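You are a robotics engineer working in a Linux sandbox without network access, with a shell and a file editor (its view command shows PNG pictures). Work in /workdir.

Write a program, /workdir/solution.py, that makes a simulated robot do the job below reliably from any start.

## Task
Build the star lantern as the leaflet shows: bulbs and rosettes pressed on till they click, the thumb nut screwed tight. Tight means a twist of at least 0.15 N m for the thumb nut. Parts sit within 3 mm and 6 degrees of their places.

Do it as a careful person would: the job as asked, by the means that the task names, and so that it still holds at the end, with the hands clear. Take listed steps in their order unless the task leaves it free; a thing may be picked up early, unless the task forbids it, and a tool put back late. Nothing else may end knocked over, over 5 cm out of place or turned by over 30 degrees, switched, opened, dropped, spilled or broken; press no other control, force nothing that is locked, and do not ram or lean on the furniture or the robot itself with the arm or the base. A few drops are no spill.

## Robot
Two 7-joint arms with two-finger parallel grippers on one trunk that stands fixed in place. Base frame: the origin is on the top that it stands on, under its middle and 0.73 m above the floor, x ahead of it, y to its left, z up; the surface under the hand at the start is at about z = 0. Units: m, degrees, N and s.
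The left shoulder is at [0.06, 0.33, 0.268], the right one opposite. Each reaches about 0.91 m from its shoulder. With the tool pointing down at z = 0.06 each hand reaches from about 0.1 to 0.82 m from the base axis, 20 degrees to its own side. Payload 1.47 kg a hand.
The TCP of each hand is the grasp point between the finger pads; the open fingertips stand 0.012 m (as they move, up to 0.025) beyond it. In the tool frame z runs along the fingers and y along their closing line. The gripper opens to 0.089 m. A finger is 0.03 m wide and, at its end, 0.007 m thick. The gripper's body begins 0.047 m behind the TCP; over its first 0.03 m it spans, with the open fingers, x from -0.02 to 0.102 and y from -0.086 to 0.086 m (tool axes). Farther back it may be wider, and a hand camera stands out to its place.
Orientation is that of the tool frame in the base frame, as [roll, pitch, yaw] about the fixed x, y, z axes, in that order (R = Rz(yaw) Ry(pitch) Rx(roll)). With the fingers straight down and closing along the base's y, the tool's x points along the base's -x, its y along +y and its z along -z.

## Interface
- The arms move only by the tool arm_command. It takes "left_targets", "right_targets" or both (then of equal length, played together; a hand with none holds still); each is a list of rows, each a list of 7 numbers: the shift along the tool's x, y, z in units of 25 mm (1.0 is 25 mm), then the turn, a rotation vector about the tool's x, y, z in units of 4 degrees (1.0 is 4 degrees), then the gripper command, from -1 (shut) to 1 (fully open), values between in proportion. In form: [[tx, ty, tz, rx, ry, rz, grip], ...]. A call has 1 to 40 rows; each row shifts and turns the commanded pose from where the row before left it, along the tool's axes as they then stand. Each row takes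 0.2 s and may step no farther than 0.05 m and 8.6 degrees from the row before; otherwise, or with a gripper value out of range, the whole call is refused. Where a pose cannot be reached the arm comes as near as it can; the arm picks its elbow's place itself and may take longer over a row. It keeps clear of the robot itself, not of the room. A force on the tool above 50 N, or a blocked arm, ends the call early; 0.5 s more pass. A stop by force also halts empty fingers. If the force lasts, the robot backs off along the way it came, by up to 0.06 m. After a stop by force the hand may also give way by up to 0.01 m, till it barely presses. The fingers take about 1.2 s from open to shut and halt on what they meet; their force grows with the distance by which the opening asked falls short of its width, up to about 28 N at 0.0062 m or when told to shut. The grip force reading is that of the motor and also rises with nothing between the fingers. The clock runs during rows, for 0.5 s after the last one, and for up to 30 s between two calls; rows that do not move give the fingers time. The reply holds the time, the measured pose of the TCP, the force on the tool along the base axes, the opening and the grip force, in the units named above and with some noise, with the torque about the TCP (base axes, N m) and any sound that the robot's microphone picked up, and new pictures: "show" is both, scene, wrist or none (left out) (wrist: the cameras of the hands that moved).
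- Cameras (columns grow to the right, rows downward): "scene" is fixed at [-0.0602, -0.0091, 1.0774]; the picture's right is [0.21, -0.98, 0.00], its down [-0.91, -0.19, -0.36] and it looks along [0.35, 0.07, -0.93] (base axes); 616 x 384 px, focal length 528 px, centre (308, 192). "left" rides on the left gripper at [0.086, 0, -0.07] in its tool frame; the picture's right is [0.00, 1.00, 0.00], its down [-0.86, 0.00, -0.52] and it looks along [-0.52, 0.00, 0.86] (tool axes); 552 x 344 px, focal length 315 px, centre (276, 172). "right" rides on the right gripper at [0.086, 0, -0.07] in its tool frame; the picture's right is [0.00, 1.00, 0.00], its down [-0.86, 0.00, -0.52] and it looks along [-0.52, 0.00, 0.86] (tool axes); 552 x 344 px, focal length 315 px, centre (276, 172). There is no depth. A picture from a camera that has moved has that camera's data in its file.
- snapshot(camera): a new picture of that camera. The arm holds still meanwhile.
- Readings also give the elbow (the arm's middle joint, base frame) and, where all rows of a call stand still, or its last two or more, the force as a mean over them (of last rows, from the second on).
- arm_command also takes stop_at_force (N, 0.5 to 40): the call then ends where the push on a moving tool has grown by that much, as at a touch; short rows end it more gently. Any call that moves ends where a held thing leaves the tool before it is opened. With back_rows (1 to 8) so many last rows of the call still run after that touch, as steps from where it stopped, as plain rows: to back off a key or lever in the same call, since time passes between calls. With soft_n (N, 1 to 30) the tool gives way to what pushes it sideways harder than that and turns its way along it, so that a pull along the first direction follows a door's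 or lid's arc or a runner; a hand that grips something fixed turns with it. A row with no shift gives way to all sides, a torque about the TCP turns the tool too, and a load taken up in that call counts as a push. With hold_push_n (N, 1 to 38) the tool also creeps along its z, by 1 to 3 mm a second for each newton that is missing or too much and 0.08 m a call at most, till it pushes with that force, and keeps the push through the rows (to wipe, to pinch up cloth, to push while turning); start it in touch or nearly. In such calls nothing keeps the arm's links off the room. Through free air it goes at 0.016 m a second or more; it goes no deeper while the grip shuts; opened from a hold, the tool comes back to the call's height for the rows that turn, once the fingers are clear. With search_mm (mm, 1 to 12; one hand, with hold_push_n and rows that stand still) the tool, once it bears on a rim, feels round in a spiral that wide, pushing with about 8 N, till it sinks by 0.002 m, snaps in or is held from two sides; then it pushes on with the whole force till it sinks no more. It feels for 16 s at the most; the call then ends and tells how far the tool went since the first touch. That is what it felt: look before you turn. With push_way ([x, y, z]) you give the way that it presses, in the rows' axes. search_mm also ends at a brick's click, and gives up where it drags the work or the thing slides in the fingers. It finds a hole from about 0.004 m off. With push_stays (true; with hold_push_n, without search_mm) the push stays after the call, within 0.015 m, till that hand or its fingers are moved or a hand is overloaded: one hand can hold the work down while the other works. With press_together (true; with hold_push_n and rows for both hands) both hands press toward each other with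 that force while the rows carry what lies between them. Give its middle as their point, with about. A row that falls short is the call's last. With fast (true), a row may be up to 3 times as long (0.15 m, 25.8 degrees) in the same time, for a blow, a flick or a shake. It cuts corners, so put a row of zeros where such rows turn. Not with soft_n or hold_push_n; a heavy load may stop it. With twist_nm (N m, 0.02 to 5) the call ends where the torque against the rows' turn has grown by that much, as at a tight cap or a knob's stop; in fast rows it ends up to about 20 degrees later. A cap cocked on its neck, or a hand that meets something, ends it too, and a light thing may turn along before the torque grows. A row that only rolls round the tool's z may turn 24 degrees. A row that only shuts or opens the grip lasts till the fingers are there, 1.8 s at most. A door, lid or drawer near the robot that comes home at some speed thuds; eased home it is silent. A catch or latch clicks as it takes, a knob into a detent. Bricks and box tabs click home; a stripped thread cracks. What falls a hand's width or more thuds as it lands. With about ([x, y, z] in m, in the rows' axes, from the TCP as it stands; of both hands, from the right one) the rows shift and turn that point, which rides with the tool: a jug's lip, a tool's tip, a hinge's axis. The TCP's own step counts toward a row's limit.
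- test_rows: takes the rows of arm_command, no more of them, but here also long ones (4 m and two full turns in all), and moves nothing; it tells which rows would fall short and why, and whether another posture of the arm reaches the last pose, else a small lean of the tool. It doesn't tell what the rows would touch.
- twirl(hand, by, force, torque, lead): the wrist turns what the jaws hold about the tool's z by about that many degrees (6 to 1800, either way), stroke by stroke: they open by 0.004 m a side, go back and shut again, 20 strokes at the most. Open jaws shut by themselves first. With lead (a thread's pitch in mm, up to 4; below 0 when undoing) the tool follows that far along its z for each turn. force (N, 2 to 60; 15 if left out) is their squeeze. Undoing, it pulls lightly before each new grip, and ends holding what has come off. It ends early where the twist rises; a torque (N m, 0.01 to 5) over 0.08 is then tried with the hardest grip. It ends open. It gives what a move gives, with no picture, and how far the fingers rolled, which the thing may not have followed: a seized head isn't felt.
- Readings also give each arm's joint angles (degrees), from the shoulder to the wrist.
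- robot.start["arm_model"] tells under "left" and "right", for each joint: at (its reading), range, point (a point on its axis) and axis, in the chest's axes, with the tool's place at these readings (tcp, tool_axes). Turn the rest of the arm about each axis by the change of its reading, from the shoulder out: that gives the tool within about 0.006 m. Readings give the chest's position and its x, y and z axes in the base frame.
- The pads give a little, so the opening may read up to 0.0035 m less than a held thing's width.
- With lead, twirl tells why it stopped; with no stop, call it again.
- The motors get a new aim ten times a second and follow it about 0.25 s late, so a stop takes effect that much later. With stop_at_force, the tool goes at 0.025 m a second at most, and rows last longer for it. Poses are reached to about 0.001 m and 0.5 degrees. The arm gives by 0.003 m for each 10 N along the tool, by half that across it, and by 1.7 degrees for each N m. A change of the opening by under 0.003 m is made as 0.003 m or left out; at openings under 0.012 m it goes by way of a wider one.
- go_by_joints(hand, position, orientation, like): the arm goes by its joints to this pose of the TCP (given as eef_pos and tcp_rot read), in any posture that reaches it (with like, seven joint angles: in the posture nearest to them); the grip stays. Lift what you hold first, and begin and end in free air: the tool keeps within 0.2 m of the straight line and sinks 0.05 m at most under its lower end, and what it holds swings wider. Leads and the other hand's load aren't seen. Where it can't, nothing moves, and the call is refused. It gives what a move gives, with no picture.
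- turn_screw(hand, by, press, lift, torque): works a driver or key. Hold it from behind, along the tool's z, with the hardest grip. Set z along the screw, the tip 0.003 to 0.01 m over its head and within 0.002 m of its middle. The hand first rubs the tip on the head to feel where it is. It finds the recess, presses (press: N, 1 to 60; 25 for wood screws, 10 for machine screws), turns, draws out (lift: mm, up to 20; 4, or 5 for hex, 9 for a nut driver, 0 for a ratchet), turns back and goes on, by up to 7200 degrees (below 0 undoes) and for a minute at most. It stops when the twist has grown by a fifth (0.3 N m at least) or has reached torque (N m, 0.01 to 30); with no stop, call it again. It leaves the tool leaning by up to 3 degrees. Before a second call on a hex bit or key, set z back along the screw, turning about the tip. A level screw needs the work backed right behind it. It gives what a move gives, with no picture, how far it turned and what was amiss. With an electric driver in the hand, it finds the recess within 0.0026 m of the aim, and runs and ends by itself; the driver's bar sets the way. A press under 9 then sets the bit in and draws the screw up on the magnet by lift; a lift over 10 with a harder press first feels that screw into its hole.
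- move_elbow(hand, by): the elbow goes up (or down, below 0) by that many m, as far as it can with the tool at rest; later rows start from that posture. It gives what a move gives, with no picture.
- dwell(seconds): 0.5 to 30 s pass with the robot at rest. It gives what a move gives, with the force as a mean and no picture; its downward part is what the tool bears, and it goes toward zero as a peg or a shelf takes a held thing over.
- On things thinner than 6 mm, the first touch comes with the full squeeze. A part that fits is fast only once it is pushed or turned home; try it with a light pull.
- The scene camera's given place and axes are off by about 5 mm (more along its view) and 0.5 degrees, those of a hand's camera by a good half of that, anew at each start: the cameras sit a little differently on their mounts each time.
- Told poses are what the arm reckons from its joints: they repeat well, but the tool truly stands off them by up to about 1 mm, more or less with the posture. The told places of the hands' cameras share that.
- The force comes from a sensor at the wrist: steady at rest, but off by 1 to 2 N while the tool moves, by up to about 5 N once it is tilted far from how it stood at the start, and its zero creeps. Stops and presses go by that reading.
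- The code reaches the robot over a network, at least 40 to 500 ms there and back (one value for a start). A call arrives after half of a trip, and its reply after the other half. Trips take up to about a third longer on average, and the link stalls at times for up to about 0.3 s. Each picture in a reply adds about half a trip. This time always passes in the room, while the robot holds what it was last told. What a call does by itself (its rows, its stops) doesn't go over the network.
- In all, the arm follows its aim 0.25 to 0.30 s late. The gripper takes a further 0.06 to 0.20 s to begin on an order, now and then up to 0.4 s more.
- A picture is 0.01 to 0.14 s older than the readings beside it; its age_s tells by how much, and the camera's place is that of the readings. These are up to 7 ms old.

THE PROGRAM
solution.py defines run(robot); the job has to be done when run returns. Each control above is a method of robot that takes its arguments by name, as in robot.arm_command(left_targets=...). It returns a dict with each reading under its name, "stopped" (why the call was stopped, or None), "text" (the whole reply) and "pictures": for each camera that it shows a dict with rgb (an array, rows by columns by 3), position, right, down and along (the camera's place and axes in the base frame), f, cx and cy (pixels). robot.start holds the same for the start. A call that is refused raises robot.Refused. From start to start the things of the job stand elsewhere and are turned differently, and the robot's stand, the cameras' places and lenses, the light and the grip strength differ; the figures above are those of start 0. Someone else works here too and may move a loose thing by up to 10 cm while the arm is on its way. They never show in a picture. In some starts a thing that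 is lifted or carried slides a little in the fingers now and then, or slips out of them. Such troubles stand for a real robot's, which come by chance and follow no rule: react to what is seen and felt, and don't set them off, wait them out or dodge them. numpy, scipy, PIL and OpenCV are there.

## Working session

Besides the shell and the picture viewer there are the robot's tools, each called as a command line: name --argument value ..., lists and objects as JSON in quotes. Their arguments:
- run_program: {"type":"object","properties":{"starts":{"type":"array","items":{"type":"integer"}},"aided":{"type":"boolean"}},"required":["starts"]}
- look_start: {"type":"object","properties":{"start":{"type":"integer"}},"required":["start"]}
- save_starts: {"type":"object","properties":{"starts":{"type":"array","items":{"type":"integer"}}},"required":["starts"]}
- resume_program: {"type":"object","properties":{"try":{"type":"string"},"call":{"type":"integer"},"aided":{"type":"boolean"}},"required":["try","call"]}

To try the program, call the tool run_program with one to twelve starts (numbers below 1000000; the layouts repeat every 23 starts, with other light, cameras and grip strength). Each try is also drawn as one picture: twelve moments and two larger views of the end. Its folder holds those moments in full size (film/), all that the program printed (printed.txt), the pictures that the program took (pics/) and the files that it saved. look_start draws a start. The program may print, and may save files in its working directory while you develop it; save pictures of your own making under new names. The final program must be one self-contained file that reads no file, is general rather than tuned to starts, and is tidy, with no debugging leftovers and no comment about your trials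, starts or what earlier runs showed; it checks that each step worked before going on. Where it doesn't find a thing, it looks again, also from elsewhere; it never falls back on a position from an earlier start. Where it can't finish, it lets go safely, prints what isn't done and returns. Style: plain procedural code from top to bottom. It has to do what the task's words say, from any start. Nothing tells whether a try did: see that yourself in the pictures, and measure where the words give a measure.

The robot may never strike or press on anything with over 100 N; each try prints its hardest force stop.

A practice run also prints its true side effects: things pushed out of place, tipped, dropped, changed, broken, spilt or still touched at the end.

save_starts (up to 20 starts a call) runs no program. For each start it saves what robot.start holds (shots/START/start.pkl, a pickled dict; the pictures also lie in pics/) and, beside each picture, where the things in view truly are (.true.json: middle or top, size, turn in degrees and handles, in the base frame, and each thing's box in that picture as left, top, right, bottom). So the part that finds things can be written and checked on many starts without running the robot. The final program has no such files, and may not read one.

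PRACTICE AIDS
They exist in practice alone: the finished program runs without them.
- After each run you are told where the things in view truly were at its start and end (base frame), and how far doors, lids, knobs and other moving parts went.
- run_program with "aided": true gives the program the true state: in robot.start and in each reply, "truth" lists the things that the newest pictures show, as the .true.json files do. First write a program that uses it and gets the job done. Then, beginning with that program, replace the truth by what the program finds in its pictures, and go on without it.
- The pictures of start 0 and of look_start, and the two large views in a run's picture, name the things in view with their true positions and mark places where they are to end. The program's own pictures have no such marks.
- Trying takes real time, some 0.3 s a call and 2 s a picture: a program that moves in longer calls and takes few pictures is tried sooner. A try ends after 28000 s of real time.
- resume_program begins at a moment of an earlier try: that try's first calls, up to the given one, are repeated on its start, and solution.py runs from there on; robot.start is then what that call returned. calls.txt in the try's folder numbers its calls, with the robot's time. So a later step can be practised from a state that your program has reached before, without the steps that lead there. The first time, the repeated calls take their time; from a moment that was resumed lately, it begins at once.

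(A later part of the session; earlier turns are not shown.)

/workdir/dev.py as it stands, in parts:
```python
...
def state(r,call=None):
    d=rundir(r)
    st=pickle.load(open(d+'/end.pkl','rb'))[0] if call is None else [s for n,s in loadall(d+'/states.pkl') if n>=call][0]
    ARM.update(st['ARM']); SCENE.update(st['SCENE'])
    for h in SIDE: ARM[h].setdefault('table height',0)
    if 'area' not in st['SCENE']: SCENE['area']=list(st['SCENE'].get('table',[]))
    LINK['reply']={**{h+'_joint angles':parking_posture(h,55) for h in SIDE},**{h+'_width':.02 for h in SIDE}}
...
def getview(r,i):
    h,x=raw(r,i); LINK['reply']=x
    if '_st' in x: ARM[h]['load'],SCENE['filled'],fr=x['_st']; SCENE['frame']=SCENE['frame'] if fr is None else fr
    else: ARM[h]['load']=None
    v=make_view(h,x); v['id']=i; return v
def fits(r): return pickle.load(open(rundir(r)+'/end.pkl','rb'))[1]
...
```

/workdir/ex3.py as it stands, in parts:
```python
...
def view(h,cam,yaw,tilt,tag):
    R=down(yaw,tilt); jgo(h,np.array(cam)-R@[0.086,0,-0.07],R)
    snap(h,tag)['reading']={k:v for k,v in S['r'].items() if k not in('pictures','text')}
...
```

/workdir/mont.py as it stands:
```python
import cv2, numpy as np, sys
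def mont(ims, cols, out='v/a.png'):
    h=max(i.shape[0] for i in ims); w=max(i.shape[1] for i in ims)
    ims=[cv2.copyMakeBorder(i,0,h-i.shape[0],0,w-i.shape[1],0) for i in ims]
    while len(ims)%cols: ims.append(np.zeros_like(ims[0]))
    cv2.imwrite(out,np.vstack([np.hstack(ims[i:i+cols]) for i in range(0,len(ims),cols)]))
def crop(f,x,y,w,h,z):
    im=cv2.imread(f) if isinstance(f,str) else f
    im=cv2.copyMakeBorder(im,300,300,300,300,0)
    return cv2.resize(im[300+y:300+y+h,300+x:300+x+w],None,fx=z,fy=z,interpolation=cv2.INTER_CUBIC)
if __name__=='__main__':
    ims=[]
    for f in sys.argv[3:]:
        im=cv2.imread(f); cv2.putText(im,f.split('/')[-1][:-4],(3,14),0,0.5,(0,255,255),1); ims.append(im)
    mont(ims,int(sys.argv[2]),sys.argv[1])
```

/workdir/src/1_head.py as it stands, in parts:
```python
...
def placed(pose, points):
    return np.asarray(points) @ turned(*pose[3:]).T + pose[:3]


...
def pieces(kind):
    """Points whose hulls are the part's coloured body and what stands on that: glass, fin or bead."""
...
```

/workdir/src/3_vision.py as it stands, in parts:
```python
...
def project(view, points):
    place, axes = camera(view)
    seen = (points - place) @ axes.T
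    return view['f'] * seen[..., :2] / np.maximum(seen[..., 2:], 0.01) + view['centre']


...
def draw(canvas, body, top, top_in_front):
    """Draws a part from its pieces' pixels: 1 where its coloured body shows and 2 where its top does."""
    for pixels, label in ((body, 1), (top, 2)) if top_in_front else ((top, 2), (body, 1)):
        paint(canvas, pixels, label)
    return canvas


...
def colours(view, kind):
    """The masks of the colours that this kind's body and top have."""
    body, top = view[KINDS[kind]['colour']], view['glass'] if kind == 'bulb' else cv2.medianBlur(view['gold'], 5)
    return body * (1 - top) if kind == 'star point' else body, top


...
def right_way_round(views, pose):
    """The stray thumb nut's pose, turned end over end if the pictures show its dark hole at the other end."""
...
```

```bash
cd /workdir && cat > t81.py <<'E'
from dev import *
def topshare(view,kind,pose):
    e=(draw(np.zeros_like(view['free']),*[project(view,placed(pose,p)) for p in pieces(kind)],True)==2)*view['free']
    return np.sum(e*colours(view,kind)[1])/max(e.sum(),1), e.sum()
if __name__=='__main__':
  R={}
  for d in sorted(glob.glob('runs/027_*')+glob.glob('runs/03[012]_*')):
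    r=d[5:]; state(r)
    for ids,k,g,db,p,s in fits(r):
        if len(ids)==2 and k in('rosette','star point','thumb nut'):
            V=[getview(r,i) for i in ids]
            if k=='thumb nut': R.setdefault(k,[]).append((*[float(right_way_round(v,p) is p) for v in (V[:1],V)],s,r,ids))
            else: R.setdefault(k,[]).append((topshare(V[0],k,p)[0],topshare(V[1],k,p)[0],s,r,ids))
  np.set_printoptions(precision=2)
  for k,a in R.items():
    print(k,len(a),'pcts',np.percentile(np.array([x[:3] for x in a]),[0,2,50],axis=0).T.tolist())
    print([(round(float(x[0]),2),round(float(x[1]),2),x[3],x[4]) for x in sorted(a)[:4]])
E
python3 t81.py
```

```text
star point 256 pcts [[0.21263158321380615, 0.263526514172554, 0.7126455008983612], [0.23965516686439514, 0.29888327717781066, 0.707470715045929], [0.437125748502994, 0.5843373493975904, 0.949685534591195]]
[(0.21, 0.24, '027_start42', [67, 68]), (0.22, 0.28, '030_start60', [77, 78]), (0.22, 0.28, '030_start53', [84, 85]), (0.24, 0.29, '031_start76', [93, 94])]
rosette 239 pcts [[0.6830986142158508, 0.8614252948760986, 1.0], [0.0, 0.6686328649520874, 0.9441340565681458], [0.4666666666666667, 0.6944444444444444, 0.8277777777777777]]
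[(0.68, 0.52, '032_start79', [118, 119]), (0.69, 0.57, '030_start56', [130, 131]), (0.8, 0.75, '031_start69', [120, 121]), (0.83, 0.84, '030_start54', [134, 135])]
thumb nut 40 pcts [[1.0, 1.0, 1.0], [1.0, 1.0, 1.0], [0.55, 0.5673333333333334, 0.8388888888888889]]
[(1.0, 1.0, '027_start46', [157, 158]), (1.0, 1.0, '027_start46', [153, 154]), (1.0, 1.0, '030_start65', [132, 133]), (1.0, 1.0, '027_start47', [138, 139])]
```

```bash
cd /workdir && wc -l src/*.py && cat build.sh && cat ed.py
```

```text
  146 src/1_head.py
  348 src/2_arm.py
  436 src/3_vision.py
  700 src/4_job.py
   82 src/9_debug.py
 1712 total
cd /workdir; cat src/1_head.py src/2_arm.py src/3_vision.py src/4_job.py > solution.py
[ "$1" = dbg ] && cat src/9_debug.py >> solution.py
python3 -c "import solution"
def sub(f,a,b):
    f={'1':'src/1_head.py','2':'src/2_arm.py','3':'src/3_vision.py','4':'src/4_job.py','9':'src/9_debug.py'}.get(f,f)
    s=open(f).read(); assert s.count(a)==1,(f,a,s.count(a)); open(f,'w').write(s.replace(a,b))
```

```bash
cd /workdir && cat src/1_head.py src/2_arm.py
```

```text
"""Builds the star lantern: bulbs, star points, rosettes, centre disc and thumb nut, in that order.

Everything is found with the hand cameras, which are first calibrated on the lantern frame.
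Lengths are in metres and angles in degrees. A thing's pose is (x, y, z, yaw, pitch, roll) of its foot.
"""
import cv2
import numpy as np
from scipy.optimize import least_squares, minimize
from scipy.spatial import ConvexHull
from scipy.spatial.transform import Rotation as Rot

# ---------------------------------------------------------------- what is known beforehand

SIDE = {'left': 1, 'right': -1}
OTHER = {'left': 'right', 'right': 'left'}
UP = np.array([0., 0, 1])
FULL_OPENING = 0.0888
CAMERA_AT = np.array([0.086, 0, -0.07])
FINGER_WIDTH = 0.03
TRAVEL_HEIGHT = 0.14
TAKING_PLAY, LEAVING_PLAY = 0.011, 0.007  # how much wider than a part the jaws open

FRAME_RADIUS, PLATE_TOP, STUD_TOP, STUD_WIDTH = 0.115, 0.006, 0.058, 0.01
FIRM_HEADING = 19  # the frame's turn against the table at which it bears a press on any seat without skidding
LEAFLET_WIDTH, LEAFLET_DEPTH, LEAFLET_HEIGHT, LEAFLET_LEAN = 0.42, 0.193, 0.265, 0.153
SOCKET_LENGTH, BULB_LENGTH, FIN_LENGTH = 0.009, 0.018, 0.024
THREAD_PITCH = 0.0013
TWIST_AIMED_AT, TWIST_ACCEPTED = 0.24, 0.2  # N m, both well over the 0.15 that counts as tight

# For each kind of part, in the leaflet's order:
#   profile  (radius, height) pairs of a round part       width   what the jaws close on
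#   hold     the fingertips' height over its foot         seat    (radius, bearing, height) on the frame
#   entry    how far over its seat it may first touch     engaged how near its seat it comes once it has found it
#   body     the height up to which it has its colour     clicks  whether it has to be pressed home
KINDS = {
    'bulb': dict(
        count=5, colour='dull green', clicks=True, width=0.014, hold=0.003, seat=(0.048, 0, 0.011), entry=0.006, engaged=0.0038,
        body=SOCKET_LENGTH, profile=[(0.007, 0), (0.007, SOCKET_LENGTH), (0.0066, 0.0132), (0.0051, 0.0157), (0.0025, 0.0178)]),
    'star point': dict(
        count=5, colour='red', clicks=False, width=0.012, hold=0.028, seat=(0.052, 0, 0.006), entry=0.027, engaged=0.0022,
        body=0.0266, corners=[(-0.038, 0.0095), (-0.0146, 0.0263), (0.0542, 0.0001)], top=0.039),
    'rosette': dict(
        count=5, colour='green', clicks=True, width=0.036, hold=0.003, seat=(0.088, 36, 0.006), entry=0.008, engaged=0.004,
        body=0.012, profile=[(0.0182, 0), (0.019, 0.0111), (0.004, 0.012), (0.004, 0.017)]),
    'centre disc': dict(
        count=1, colour='gold', clicks=False, width=0.054, hold=0.003, seat=(0, 0, 0.0335), entry=0.025, engaged=0.0028,
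        body=0.012, profile=[(0.027, 0), (0.027, 0.0107), (0.025, 0.012)]),
    'thumb nut': dict(
        count=1, colour='gold', clicks=False, width=0.026, hold=0.006, seat=(0, 0, 0.0455), entry=0.013, engaged=0.01,
        body=0.023, profile=[(0.0136, 0), (0.0134, 0.018), (0.004, 0.023)]),
}

# ---------------------------------------------------------------- what is learnt while working

LINK = {}    # the robot, its newest readings and the sounds heard
ARM = {}     # for each hand: its kinematics, commanded pose, opening and camera correction
SCENE = {}   # the frame, the leaflet, the loose parts, other things, and the seats that are filled


# ---------------------------------------------------------------- geometry

def wrap(angle):
    return (np.asarray(angle) + 180) % 360 - 180


def bearing(vector):
    return np.degrees(np.arctan2(vector[..., 1], vector[..., 0]))


def toward(angle):
    """Level unit vectors with these bearings."""
    angle = np.radians(angle)
    return np.stack([np.cos(angle), np.sin(angle), 0 * angle], -1)


def apart(a, b):
    return np.linalg.norm(np.subtract(a[:2], b[:2]))


def turned(yaw, pitch=0, roll=0):
    return Rot.from_euler('ZYX', [yaw, pitch, roll], degrees=True).as_matrix()


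def pointing(heading, tilt=0):
    """Tool axes with the camera on the side of `heading` and the fingers swung that way by `tilt` from straight down."""
    return turned(heading, -tilt, 180)


def placed(pose, points):
    return np.asarray(points) @ turned(*pose[3:]).T + pose[:3]


def shape(kind):
    """Points whose convex hull is the part's body."""
    spec = KINDS[kind]
    if 'corners' in spec:
        return np.array([(x, s * y, z) for x, y in spec['corners'] for s in (1, -1) for z in (0, spec['body'])])
    return np.vstack([r * toward(np.arange(0, 360, 10)) + z * UP for r, z in spec['profile']])


def pieces(kind):
    """Points whose hulls are the part's coloured body and what stands on that: glass, fin or bead."""
    spec, points = KINDS[kind], shape(kind)
    if 'corners' in spec:
        return points, np.array([(x * FIN_LENGTH / 2, y * spec['width'] / 2, z)
                                 for x in (1, -1) for y in (1, -1) for z in (spec['body'], spec['top'])])
    return points[points[:, 2] <= spec['body']], points[points[:, 2] >= spec['body']]


def lying(pose):
    return abs(pose[4]) > 45


def seat_pose(kind, number, frame=None):
    radius, angle, height = KINDS[kind]['seat']
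    angle += 72 * number
    frame = SCENE['frame'] if frame is None else frame
    return np.array([*placed(frame, radius * toward(angle) + height * UP), frame[3] + angle, 0, 0])


def frame_outline():
    """Points along the edges of the frame's top face, with their outward normals."""
    rim, inner, pad = toward(np.arange(8, 65, 2)), toward(np.r_[7:28:2, 45:66:2]), toward(np.r_[91:182:10, -109:-18:10])
    points = [FRAME_RADIUS * rim, 0.104 * inner, 0.088 * toward(36) + 0.016 * pad]
    normals = [rim, -inner, pad]
    for side in (1, -1):
        corner = 0.0483 * toward(36 * side)
        flank = np.array([0.114, 0, 0]) - corner
        points += [np.linspace(0.058, 0.070, 5)[:, None] * toward(36) + side * 0.006 * toward(126),
                   corner + np.linspace(0.2, 0.75, 14)[:, None] * flank]
        normals += [[side * toward(126)] * 5, [toward(bearing(flank) + 90 * side)] * 14]
    fifths = [turned(72 * k).T for k in range(5)]
    return (np.vstack([np.vstack(points) @ f for f in fifths]) + PLATE_TOP * UP,
            np.vstack([np.vstack(normals) @ f for f in fifths]))


def ground(points):
    """The height of the table or of the bare frame under these points."""
    local = (points - SCENE['frame'][:3]) @ turned(SCENE['frame'][3])
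    radius, angle = np.linalg.norm(local[..., :2], axis=-1), np.abs(wrap(5 * bearing(local))) / 5
    x, y, _ = np.moveaxis(radius[..., None] * toward(angle), -1, 0)
    u, v, _ = np.moveaxis(radius[..., None] * toward(36 - angle), -1, 0)
    to_peg, flank = np.hypot(u - 0.088, v), x + y / 0.379
    plate = (radius < FRAME_RADIUS) & ((radius > 0.104) | (to_peg < 0.016) | (v < 0.006) | (flank < 0.114))
    return np.select([np.hypot(x - 0.048, y) < 0.004, to_peg < 0.004, (flank < 0.096) & (v > 0.004), plate],
                     [0.017, 0.014, 0.011, PLATE_TOP])

# ---------------------------------------------------------------- the arms' kinematics

def tool_pose(hand):
    reply = LINK['reply']
    return np.array(reply[hand + '_eef_pos']), Rot.from_euler('xyz', reply[hand + '_tcp_rot'], degrees=True).as_matrix()


def load_pose(hand):
    """Where the held part is now, going by where it sat in the fingers when they took it."""
    (p, R), load = tool_pose(hand), ARM[hand]['load']
    axes = R @ load['axes']
    if axes[2, 2] > 0.99:
        return np.r_[p + R @ load['at'], Rot.from_matrix(axes).as_euler('ZYX', degrees=True)]
    return np.r_[p + R @ load['at'], bearing(axes[:, 1]) - 90, np.degrees(np.arctan2(-axes[2, 0], axes[2, 2])), 0]


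def joints(hand):
    return np.array(LINK['reply'][hand + '_joint angles'])


def wrist_angle(hand):
    """The last joint's angle, counted about the tool's z."""
    return joints(hand)[6] * np.sign(ARM[hand]['axes'][6] @ ARM[hand]['tool axes'][:, 2])


def tip_length(opening):
    """How far the fingertips stand beyond the TCP; they swing on links as the jaws move."""
    return np.sqrt(0.0547 ** 2 - (opening / 2 - 0.0094) ** 2) - 0.0297


def forward(hand, q):
    """For each row of joint angles: the TCP, the tool's axes, and each joint's point and axis."""
    arm, q = ARM[hand], np.atleast_2d(q)
    R, shift = np.tile(np.eye(3), (len(q), 1, 1)), np.zeros((len(q), 3))
    points, axes = [], []
    for j in range(7):
        points.append(R @ arm['points'][j] + shift)
        axes.append(R @ arm['axes'][j])
        R = R @ Rot.from_rotvec(np.outer(q[:, j] - arm['at'][j], arm['axes'][j]), degrees=True).as_matrix()
        shift = points[-1] - R @ arm['points'][j]
    return R @ arm['tcp'] + shift, R @ arm['tool axes'], np.stack(points, 1), np.stack(axes, 1)


def postures(hand, p, R, seed=None):
    """Elbow-up joint angles for many tool poses at once, and which of the poses they reach."""
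    arm = ARM[hand]
    low, high = arm['range'][:, 0] + 5, arm['range'][:, 1] - 5
    if seed is None:
        seed = np.tile([0., 10, 0, 115, 0, 55, 0], (len(p), 1))
        seed[:, 0] = arm['axes'][0, 2] * bearing(p - 0.2 * R[:, :, 2] - arm['points'][0])
        _, start, _, axes = forward(hand, seed)
        seed[:, 6] = axes[:, 6, 2] * wrap(bearing(R[:, :, 1]) - bearing(start[:, :, 1]))
    q = seed
    for i in range(50):
        q = np.clip(q, low, high)
        tcp, tool, points, axes = forward(hand, q)
        miss = np.hstack([p - tcp, 0.25 * Rot.from_matrix(R @ tool.transpose(0, 2, 1)).as_rotvec()])
        J = np.concatenate([np.cross(axes, tcp[:, None] - points), 0.25 * axes], 2)
        pull = np.radians(np.clip(q, low + 10, high - 10) - q * [1, 1, 1.3, 1, 1, 1, 1]) * (0.3 if i < 35 else 0)
        rest = miss - np.einsum('nji,nj->ni', J, pull)
        step = pull + (J @ np.linalg.solve(J.transpose(0, 2, 1) @ J + 2e-4 * np.eye(6), rest[..., None]))[..., 0]
        q = q + np.degrees(step / np.maximum(1, np.abs(step).max(1, keepdims=True) / 0.3))
    return np.clip(q, low, high), np.linalg.norm(miss, axis=1) < 5e-4


def body_balls(hand, q, opening, load=None):
    """Balls that fill the arm from the shoulder to the fingertips: their centres for each posture, and their radii."""
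    tcp, tool, points, axes = forward(hand, q)
    shoulder, elbow, wrist = points[:, 1], points[:, 3], points[:, 5]
    _, out2, upper, out4, fore, out6, _ = -SIDE[hand] * axes.transpose(1, 0, 2)
    balls = [(shoulder, 0.06), (shoulder - 0.07 * UP, 0.055), (shoulder + 0.075 * out2, 0.06),
             (shoulder + 0.075 * out2 + 0.07 * upper, 0.05), (shoulder + 0.03 * out2 + 0.13 * upper, 0.06),
             (shoulder + 0.2 * upper, 0.05), (elbow, 0.058), (elbow - 0.065 * out4, 0.055),
             (wrist - 0.27 * fore - 0.06 * out4, 0.05), (wrist - 0.22 * fore - 0.02 * out4, 0.052),
             (wrist - 0.16 * fore, 0.046), (wrist - 0.1 * fore + 0.015 * out6, 0.046),
             (wrist - 0.05 * fore + 0.055 * out6, 0.035), (wrist + 0.055 * out6, 0.045), (wrist, 0.048)]
    half, tip = opening / 2, tip_length(opening)
    finger = [(0, 0.02, -0.1, 0.038), (0, 0.03, -0.068, 0.027), (0, half + 0.025, -0.06, 0.022),
              (0, half + 0.02, tip - 0.064, 0.02)]
    finger += [(x, half + 0.0065, tip - z, 0.009) for x in (-0.009, 0.009) for z in (0.04, 0.025)]
    finger += [(x, half + 0.0035, tip - z, 0.0045) for x in (-0.0115, 0, 0.0115) for z in (0.013, 0.005)]
    hand_balls = [(0, 0, -0.25, 0.048), (0, 0, -0.19, 0.045), (0, 0, -0.135, 0.042), (0.06, 0, -0.1, 0.018), (*CAMERA_AT, 0.026)]
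    hand_balls += [(x, side * y, z, r) for x, y, z, r in finger for side in (1, -1)]
    if load:
        length, radius, height = shape(load['kind']).max(0)
        hand_balls += [(*load['at'] + load['axes'] @ [x * (length - radius), 0, height / 2], radius + 0.004) for x in (-0.5, 1)]
    balls += [(tcp + tool @ ball[:3], ball[3]) for ball in hand_balls]
    return np.stack([centre for centre, _ in balls], 1), np.array([radius for _, radius in balls])


def posts_of(kind, pose):
    """Upright cylinders (x, y, radius, top) that cover a part."""
    if kind == 'star point':
        body = [(x, 0.0205 - 0.36 * x, KINDS[kind]['body']) for x in (-0.014, 0.002, 0.016, 0.028, 0.038, 0.046, 0.052)]
        fin = [(x, 0.006, KINDS[kind]['top']) for x in (-0.007, 0, 0.007)]
        return [(*placed(pose, [x, 0, 0])[:2], radius, pose[2] + top) for x, radius, top in body + fin]
    body = placed(pose, shape(kind))
    centre = (body.max(0) + body.min(0))[:2] / 2
    return [(*centre, np.linalg.norm(body[:, :2] - centre, axis=1).max(), body[:, 2].max())]


def posts(ignore=None):
    """Upright cylinders for everything known to stand on the table."""
    found = [(0, 0, 0.05, 0.11), (-0.07, 0, 0.045, 0.11)]
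    for arm in ARM.values():
        found += [(*arm['points'][0, :2], 0.064, 0.012), (*arm['points'][0, :2], 0.055, 0.22)]
    if SCENE['frame'] is not None:
        found.append((*SCENE['frame'][:2], 0.005, STUD_TOP))
    for part in SCENE['loose']:
        found += posts_of(part['kind'], part['pose']) if part is not ignore else []
    for kind, number in SCENE['filled']:
        found += posts_of(kind, seat_pose(kind, number)) if (kind, number) != ignore else []
    return np.array(found + [(*thing, 0.035) for thing in SCENE['others']])


def room_to_robot(hand, balls, other_posture):
    """For each posture, the room between the arm and its own shoulder, the other arm and the camera mast."""
    centres, radii = balls
    own = np.linalg.norm(centres[:, 12:, None] - centres[:, None, :6], axis=3) - radii[:6] - radii[12:, None] - 0.005
    fixed, sizes = body_balls(OTHER[hand], other_posture, ARM[OTHER[hand]]['opening'])
    mast = np.linspace([0, 0, 0.1], [-0.17, 0, 0.8], 15)
    fixed, sizes = np.vstack([fixed[0], mast]), np.r_[sizes + 0.01, [0.035] * 14, 0.15]
    rest = np.linalg.norm(centres[:, :, None] - fixed, axis=3) - sizes - radii[:, None]
    return np.minimum(own.min((1, 2)), rest.min((1, 2)))


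def room_to_bases(tcp, tool):
    """For each tool pose, how much nearer to an arm's base the robot would let it come. It reckons with the jaws wide open."""
    hand = np.array([(0, side * y, z, r) for y, z, r in ((0.0336, 0.0127, 0.0234), (0.06, -0.066, 0.0285)) for side in (1, -1)]
                    + [(*CAMERA_AT, 0.027)])
    centres, gaps = tcp[:, None] + hand[:, :3] @ tool.transpose(0, 2, 1), []
    for arm in ARM.values():
        for ahead, low, high, radius in ((0.016, 0.049, 0.079, 0.06), (-0.025, 0.049, 0.079, 0.063), (0.004, 0.145, 0.25, 0.056)):
            nearest = np.r_[arm['points'][0, :2] + [ahead, 0], 0] + np.clip(centres[..., 2:], low, high) * UP
            gaps.append(np.linalg.norm(centres - nearest, axis=2) - radius - hand[:, 3])
    return np.min(gaps, (0, 2))


def base_cost(room):
    """What speaks against a pose with this much room to the bases."""
    return np.interp(room, [-0.002, 0.004, 0.03], [4, 0.7, 0], left=np.inf)


def room_to_things(balls, ignore=None):
    """For each posture, the room between the arm and the table, the things on it and the wall."""
    centres, radii = balls[0][:, 6:], balls[1][6:]
    gaps = [centres[..., 2] + np.where(radii > 0.01, -0.008, 1)]
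    standing = posts(ignore)
    aside = np.linalg.norm(centres[:, :, None, :2] - standing[:, :2], axis=3) - standing[:, 2]
    gaps.append(np.hypot(np.maximum(aside, 0), np.maximum(centres[..., 2:] - standing[:, 3], 0)).min(2))
    if SCENE['leaflet'] is not None:
        axes = turned(SCENE['leaflet'][3])
        behind, across, height = np.moveaxis((centres - SCENE['leaflet'][:3]) @ axes, 2, 0)
        slope = np.arctan2(LEAFLET_HEIGHT, LEAFLET_LEAN)
        before = np.maximum(height * np.cos(slope) - behind * np.sin(slope), height - LEAFLET_HEIGHT)
        gaps.append(np.hypot(np.maximum(before, 0), np.maximum(np.abs(across) - LEAFLET_WIDTH / 2, 0)) - 0.004)
        gaps.append(LEAFLET_LEAN + 0.01 - behind)
        ring = np.linalg.norm(centres[..., :2] - SCENE['frame'][:2], axis=2) - FRAME_RADIUS
        gaps.append(np.hypot(np.maximum(ring, 0), np.maximum(height - 0.02, 0)) + (radii < 0.01))
    return (np.min(gaps, 0) - radii).min(1)


def room_to_neighbours(balls, places=()):
    """For each posture, the room to other work, which may stand tall to either side of the kit's area and these places."""
    centres, radii = balls[0][:, 6:], balls[1][6:]
    if SCENE['leaflet'] is None:
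        return np.ones(len(centres))
    sideways = toward(SCENE['leaflet'][3] + 90)
    across, spread = centres @ sideways, np.array([*SCENE['area'], *places]) @ sideways[:2]
    return (np.maximum(np.minimum(across - min(spread), max(spread) - across) + 0.11, centres[..., 2] - 0.29) - radii).min(1)


# ---------------------------------------------------------------- moving

def send(hand, rows, **options):
    """Plays rows of (shift, turn) in the tool's axes, with the hand's present opening."""
    grip = float(np.clip(2 * ARM[hand]['opening'] / FULL_OPENING - 1, -1, 1))
    rows = [(np.asarray(row) / [0.025, 0.025, 0.025, 4, 4, 4]).tolist() + [grip] for row in rows]
    return received(hand, LINK['robot'].arm_command(**{hand + '_targets': rows}, **options))


def received(hand, reply):
    LINK['reply'] = reply
    LINK['clicks'] += any(line.startswith('heard') and ('snap' in line or 'click' in line) for line in reply['text'].split('\n'))
    if reply['stopped'] or np.linalg.norm(tool_pose(hand)[0] - ARM[hand]['aim'][0]) > 0.004 + 0.001 * np.linalg.norm(felt(hand)):
        ARM[hand]['aim'] = tool_pose(hand)
    return reply


def glide(hand, p, R=None, step=0.03, **options):
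    """Moves the tool along a straight line. True if it arrives."""
    start, axes = ARM[hand]['aim']
    R = axes if R is None else R
    turn = Rot.from_matrix(axes.T @ R).as_rotvec(degrees=True)
    count = min(int(max(np.linalg.norm(p - start) / step, np.linalg.norm(turn) / 5)) + 1, 40)
    rows = [np.r_[(p - start) @ axes @ Rot.from_rotvec(turn * i / count, degrees=True).as_matrix(), turn] / count
            for i in range(count)]
    ARM[hand]['aim'] = p, R
    reply = send(hand, rows, **options)
    return not reply['stopped'] and np.linalg.norm(tool_pose(hand)[0] - p) < 0.004


def roll(hand, angle, step, lead=0, **options):
    """Turns the tool about its own axis, advancing by `lead` for each full turn."""
    p, R = ARM[hand]['aim']
    count = int(abs(angle) / step) + 1
    ARM[hand]['aim'] = p + R[:, 2] * lead * angle / 360, R @ turned(angle)
    return send(hand, [np.array([0, 0, lead / 360, 0, 0, 1]) * angle / count] * count, **options)


def rise(hand, height=TRAVEL_HEIGHT):
    p = ARM[hand]['aim'][0]
    return p[2] > height - 0.002 or glide(hand, np.r_[p[:2], height], step=0.015)


def felt(hand):
    return np.array(LINK['reply'][hand + '_contact_force'])


def give(hand):
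    """How the tool yields to each newton that it bears down with: outward as well as upward."""
    return 0.00042 * (UP + 0.45 * toward(bearing(ARM[hand]['aim'][0] - ARM[hand]['points'][0])))


def push(hand, force, step=0.003):
    """One move towards bearing down with this force and with none sideways."""
    now = felt(hand)
    glide(hand, ARM[hand]['aim'][0] + (now[2] - force) * give(hand) + 0.00022 * now * [1, 1, 0], step=step)


def ease_off(hand):
    """Takes all load off the tool."""
    for _ in range(8):
        if abs(felt(hand)[2]) > 2.5 or np.linalg.norm(felt(hand)) > 5:
            push(hand, -np.sign(felt(hand)[2]))
    ARM[hand]['aim'] = tool_pose(hand)


def set_opening(hand, opening):
    """Moves the jaws and returns the width at which they end."""
    if opening != ARM[hand]['opening']:
        ARM[hand]['opening'] = opening
        send(hand, np.zeros((1, 6)))
    return LINK['reply'][hand + '_width']


def swing(hand, q):
    """Goes to a posture by the joints, in free air, and backs off if it is stopped. True if it arrives."""
    (p,), (R,), _, _ = forward(hand, q)
    before = joints(hand)
    orientation = Rot.from_matrix(R).as_euler('xyz', degrees=True)
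    try:
        reply = LINK['robot'].go_by_joints(hand=hand, position=p.tolist(), orientation=orientation.tolist(), like=q.tolist())
    except LINK['robot'].Refused:
        return False
    ARM[hand]['aim'] = p, R
    if received(hand, reply)['stopped']:
        back = before - joints(hand)
        (p,), (R,), _, _ = forward(hand, joints(hand) + back * 6 / max(np.abs(back).max(), 6))
        glide(hand, p, R, step=0.01)
    return not reply['stopped'] and np.linalg.norm(tool_pose(hand)[0] - p) < 0.01


def travel(hand, q):
    """Goes to a posture on a clear way, over raised postures if need be. True if it arrives."""
    now = joints(hand)
    if np.abs(q - now).max() < 10 and np.ptp(forward(hand, [now, q])[0], axis=0).max() < 0.003:
        return True
    first, last = (np.array([end[0], -20, 0, 112, 0, 88, end[6]]) for end in (now, q))
    arches = [[(now + q) / 2 * (1 - lift) + (first + last) / 2 * lift, q] for lift in (0.25, 0.5, 1)]
    raised = np.array([0, -10, 0, 0, 0, 0, 0])
    tucked = [np.array([end[0], -52, 0, 150, 0, 104, end[6]]) for end in (now, q)]
    sidesteps = [[]] + [[now + step] for step in 12 * np.vstack([np.eye(6, 7), -np.eye(6, 7)])]
    detours = [[*sidestep, *tucked[:count], q] for sidestep in sidesteps for count in range(3)]
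    for route in ([q], *arches, [last, q], [first, q], [first, last, q], [now + raised, first, last, q + raised, q], *detours):
        way = np.vstack([np.linspace(a, b, 20) for a, b in zip([now] + route, route)])
        balls = body_balls(hand, way, LINK['reply'][hand + '_width'], ARM[hand]['load'])
        rooms = np.minimum(room_to_things(balls), room_to_robot(hand, balls, joints(OTHER[hand]))), room_to_neighbours(balls)
        clear = all(room.min() > min(0.012, *room[[0, -1]]) - 0.002 for room in rooms)
        height = forward(hand, way)[0][:, 2]
        if clear and height.min() > min(TRAVEL_HEIGHT - 0.01, *height[[0, -1]]) - 0.005:
            return all(swing(hand, posture) for posture in route)
    return False


def parking_posture(hand, outward):
    """The arm folded high over its base and turned `outward` from straight ahead."""
    return np.array([ARM[hand]['axes'][0, 2] * SIDE[hand] * outward, -38, 0, 120, 0, 98, 0])


def ranked(plans, ignore=None):
    """The plans that the arms can follow with room to spare, best first.

    A plan has a hand, an opening, a cost, tool poses that are joined by straight lines and, if it grips a part, that part's pose.
    """
    usable = []
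    for hand, opening in sorted({(plan['hand'], plan['opening']) for plan in plans}):
        mine = [plan for plan in plans if (plan['hand'], plan['opening']) == (hand, opening)]
        path, reached = [], True
        for stage in zip(*[plan['poses'] for plan in mine]):
            q, ok = postures(hand, np.array([p for p, _ in stage]), np.array([R for _, R in stage]), path[-1] if path else None)
            path.append(q)
            reached &= ok & (np.abs(q - path[0]).max(1) < 60)
        path = np.array(path)
        to_limit = np.minimum(path - ARM[hand]['range'][:, 0], ARM[hand]['range'][:, 1] - path).min((0, 2))
        strain = np.maximum(0, 1 - to_limit / 25) + np.maximum(0, 1 - path[..., 5].min(0) / 20)
        strain += np.abs(path[..., 2]).max(0) / 40 + np.abs(path[0] - joints(hand)).max(1) / 600
        balls = body_balls(hand, path.reshape(-1, 7), opening)
        parkings = [parking_posture(OTHER[hand], outward) for outward in (55, 20, 130)]
        strain += base_cost(room_to_bases(*forward(hand, path.reshape(-1, 7))[:2]).reshape(len(path), -1).min(0))
        strain += np.maximum(0, 1.5 - room_to_neighbours(balls) / 0.02).reshape(len(path), -1).max(0)
        places = [plan['pose'][:2] for plan in mine if 'pose' in plan]
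        rooms = [np.minimum(room_to_things(balls, ignore), room_to_neighbours(balls, places))]
        rooms += [room_to_robot(hand, balls, parked) for parked in parkings]
        rooms = np.reshape(rooms, (len(rooms), len(path), -1)).min(1)
        crowding = np.where(rooms > 0, 1.5 * np.maximum(0, 1 - rooms / 0.02) + np.maximum(0, 1 - rooms / 0.004), np.inf)
        bother = crowding[1:] + [[0.1 * i + 0.2 * (np.abs(parked - joints(OTHER[hand])).max() > 5)] for i, parked in enumerate(parkings)]
        cost = strain + crowding[0] + bother.min(0)
        usable += [dict(mine[i], q=path[0, i], parked=parkings[bother[:, i].argmin()], cost=mine[i]['cost'] + cost[i])
                   for i in np.flatnonzero(reached & np.isfinite(cost))]
    return sorted(usable, key=lambda plan: plan['cost'])


def in_reach(hand, poses):
    """Asks the robot whether straight lines through these poses can be followed."""
    rows, grip = [], 2 * ARM[hand]['opening'] / FULL_OPENING - 1
    for (start, axes), (p, R) in zip([ARM[hand]['aim']] + poses, poses):
        turn = Rot.from_matrix(axes.T @ R).as_rotvec(degrees=True)
        rows.append(np.r_[(p - start) @ axes / 0.025, turn / 4, grip].tolist())
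    return 'fall short' not in LINK['robot'].test_rows(**{hand + '_targets': rows})['text']


def begin(plans, ignore=None):
    """Parks the idle arm and takes the other to the first pose of the best plan that works. Returns that plan or None."""
    tried = []
    for plan in ranked(plans, ignore):
        hand = plan['hand']
        if len(tried) > 15 or any(hand == old['hand'] and np.abs(plan['q'] - old['q']).max() < 12 for old in tried):
            continue
        tried.append(plan)
        if ARM[hand]['load'] is None:
            set_opening(hand, plan['opening'])
        parked = travel(OTHER[hand], plan['parked']) or (travel(hand, parking_posture(hand, 0)) and travel(OTHER[hand], plan['parked']))
        if parked and travel(hand, plan['q']) and in_reach(hand, plan['poses']):
            return plan
    return None
```

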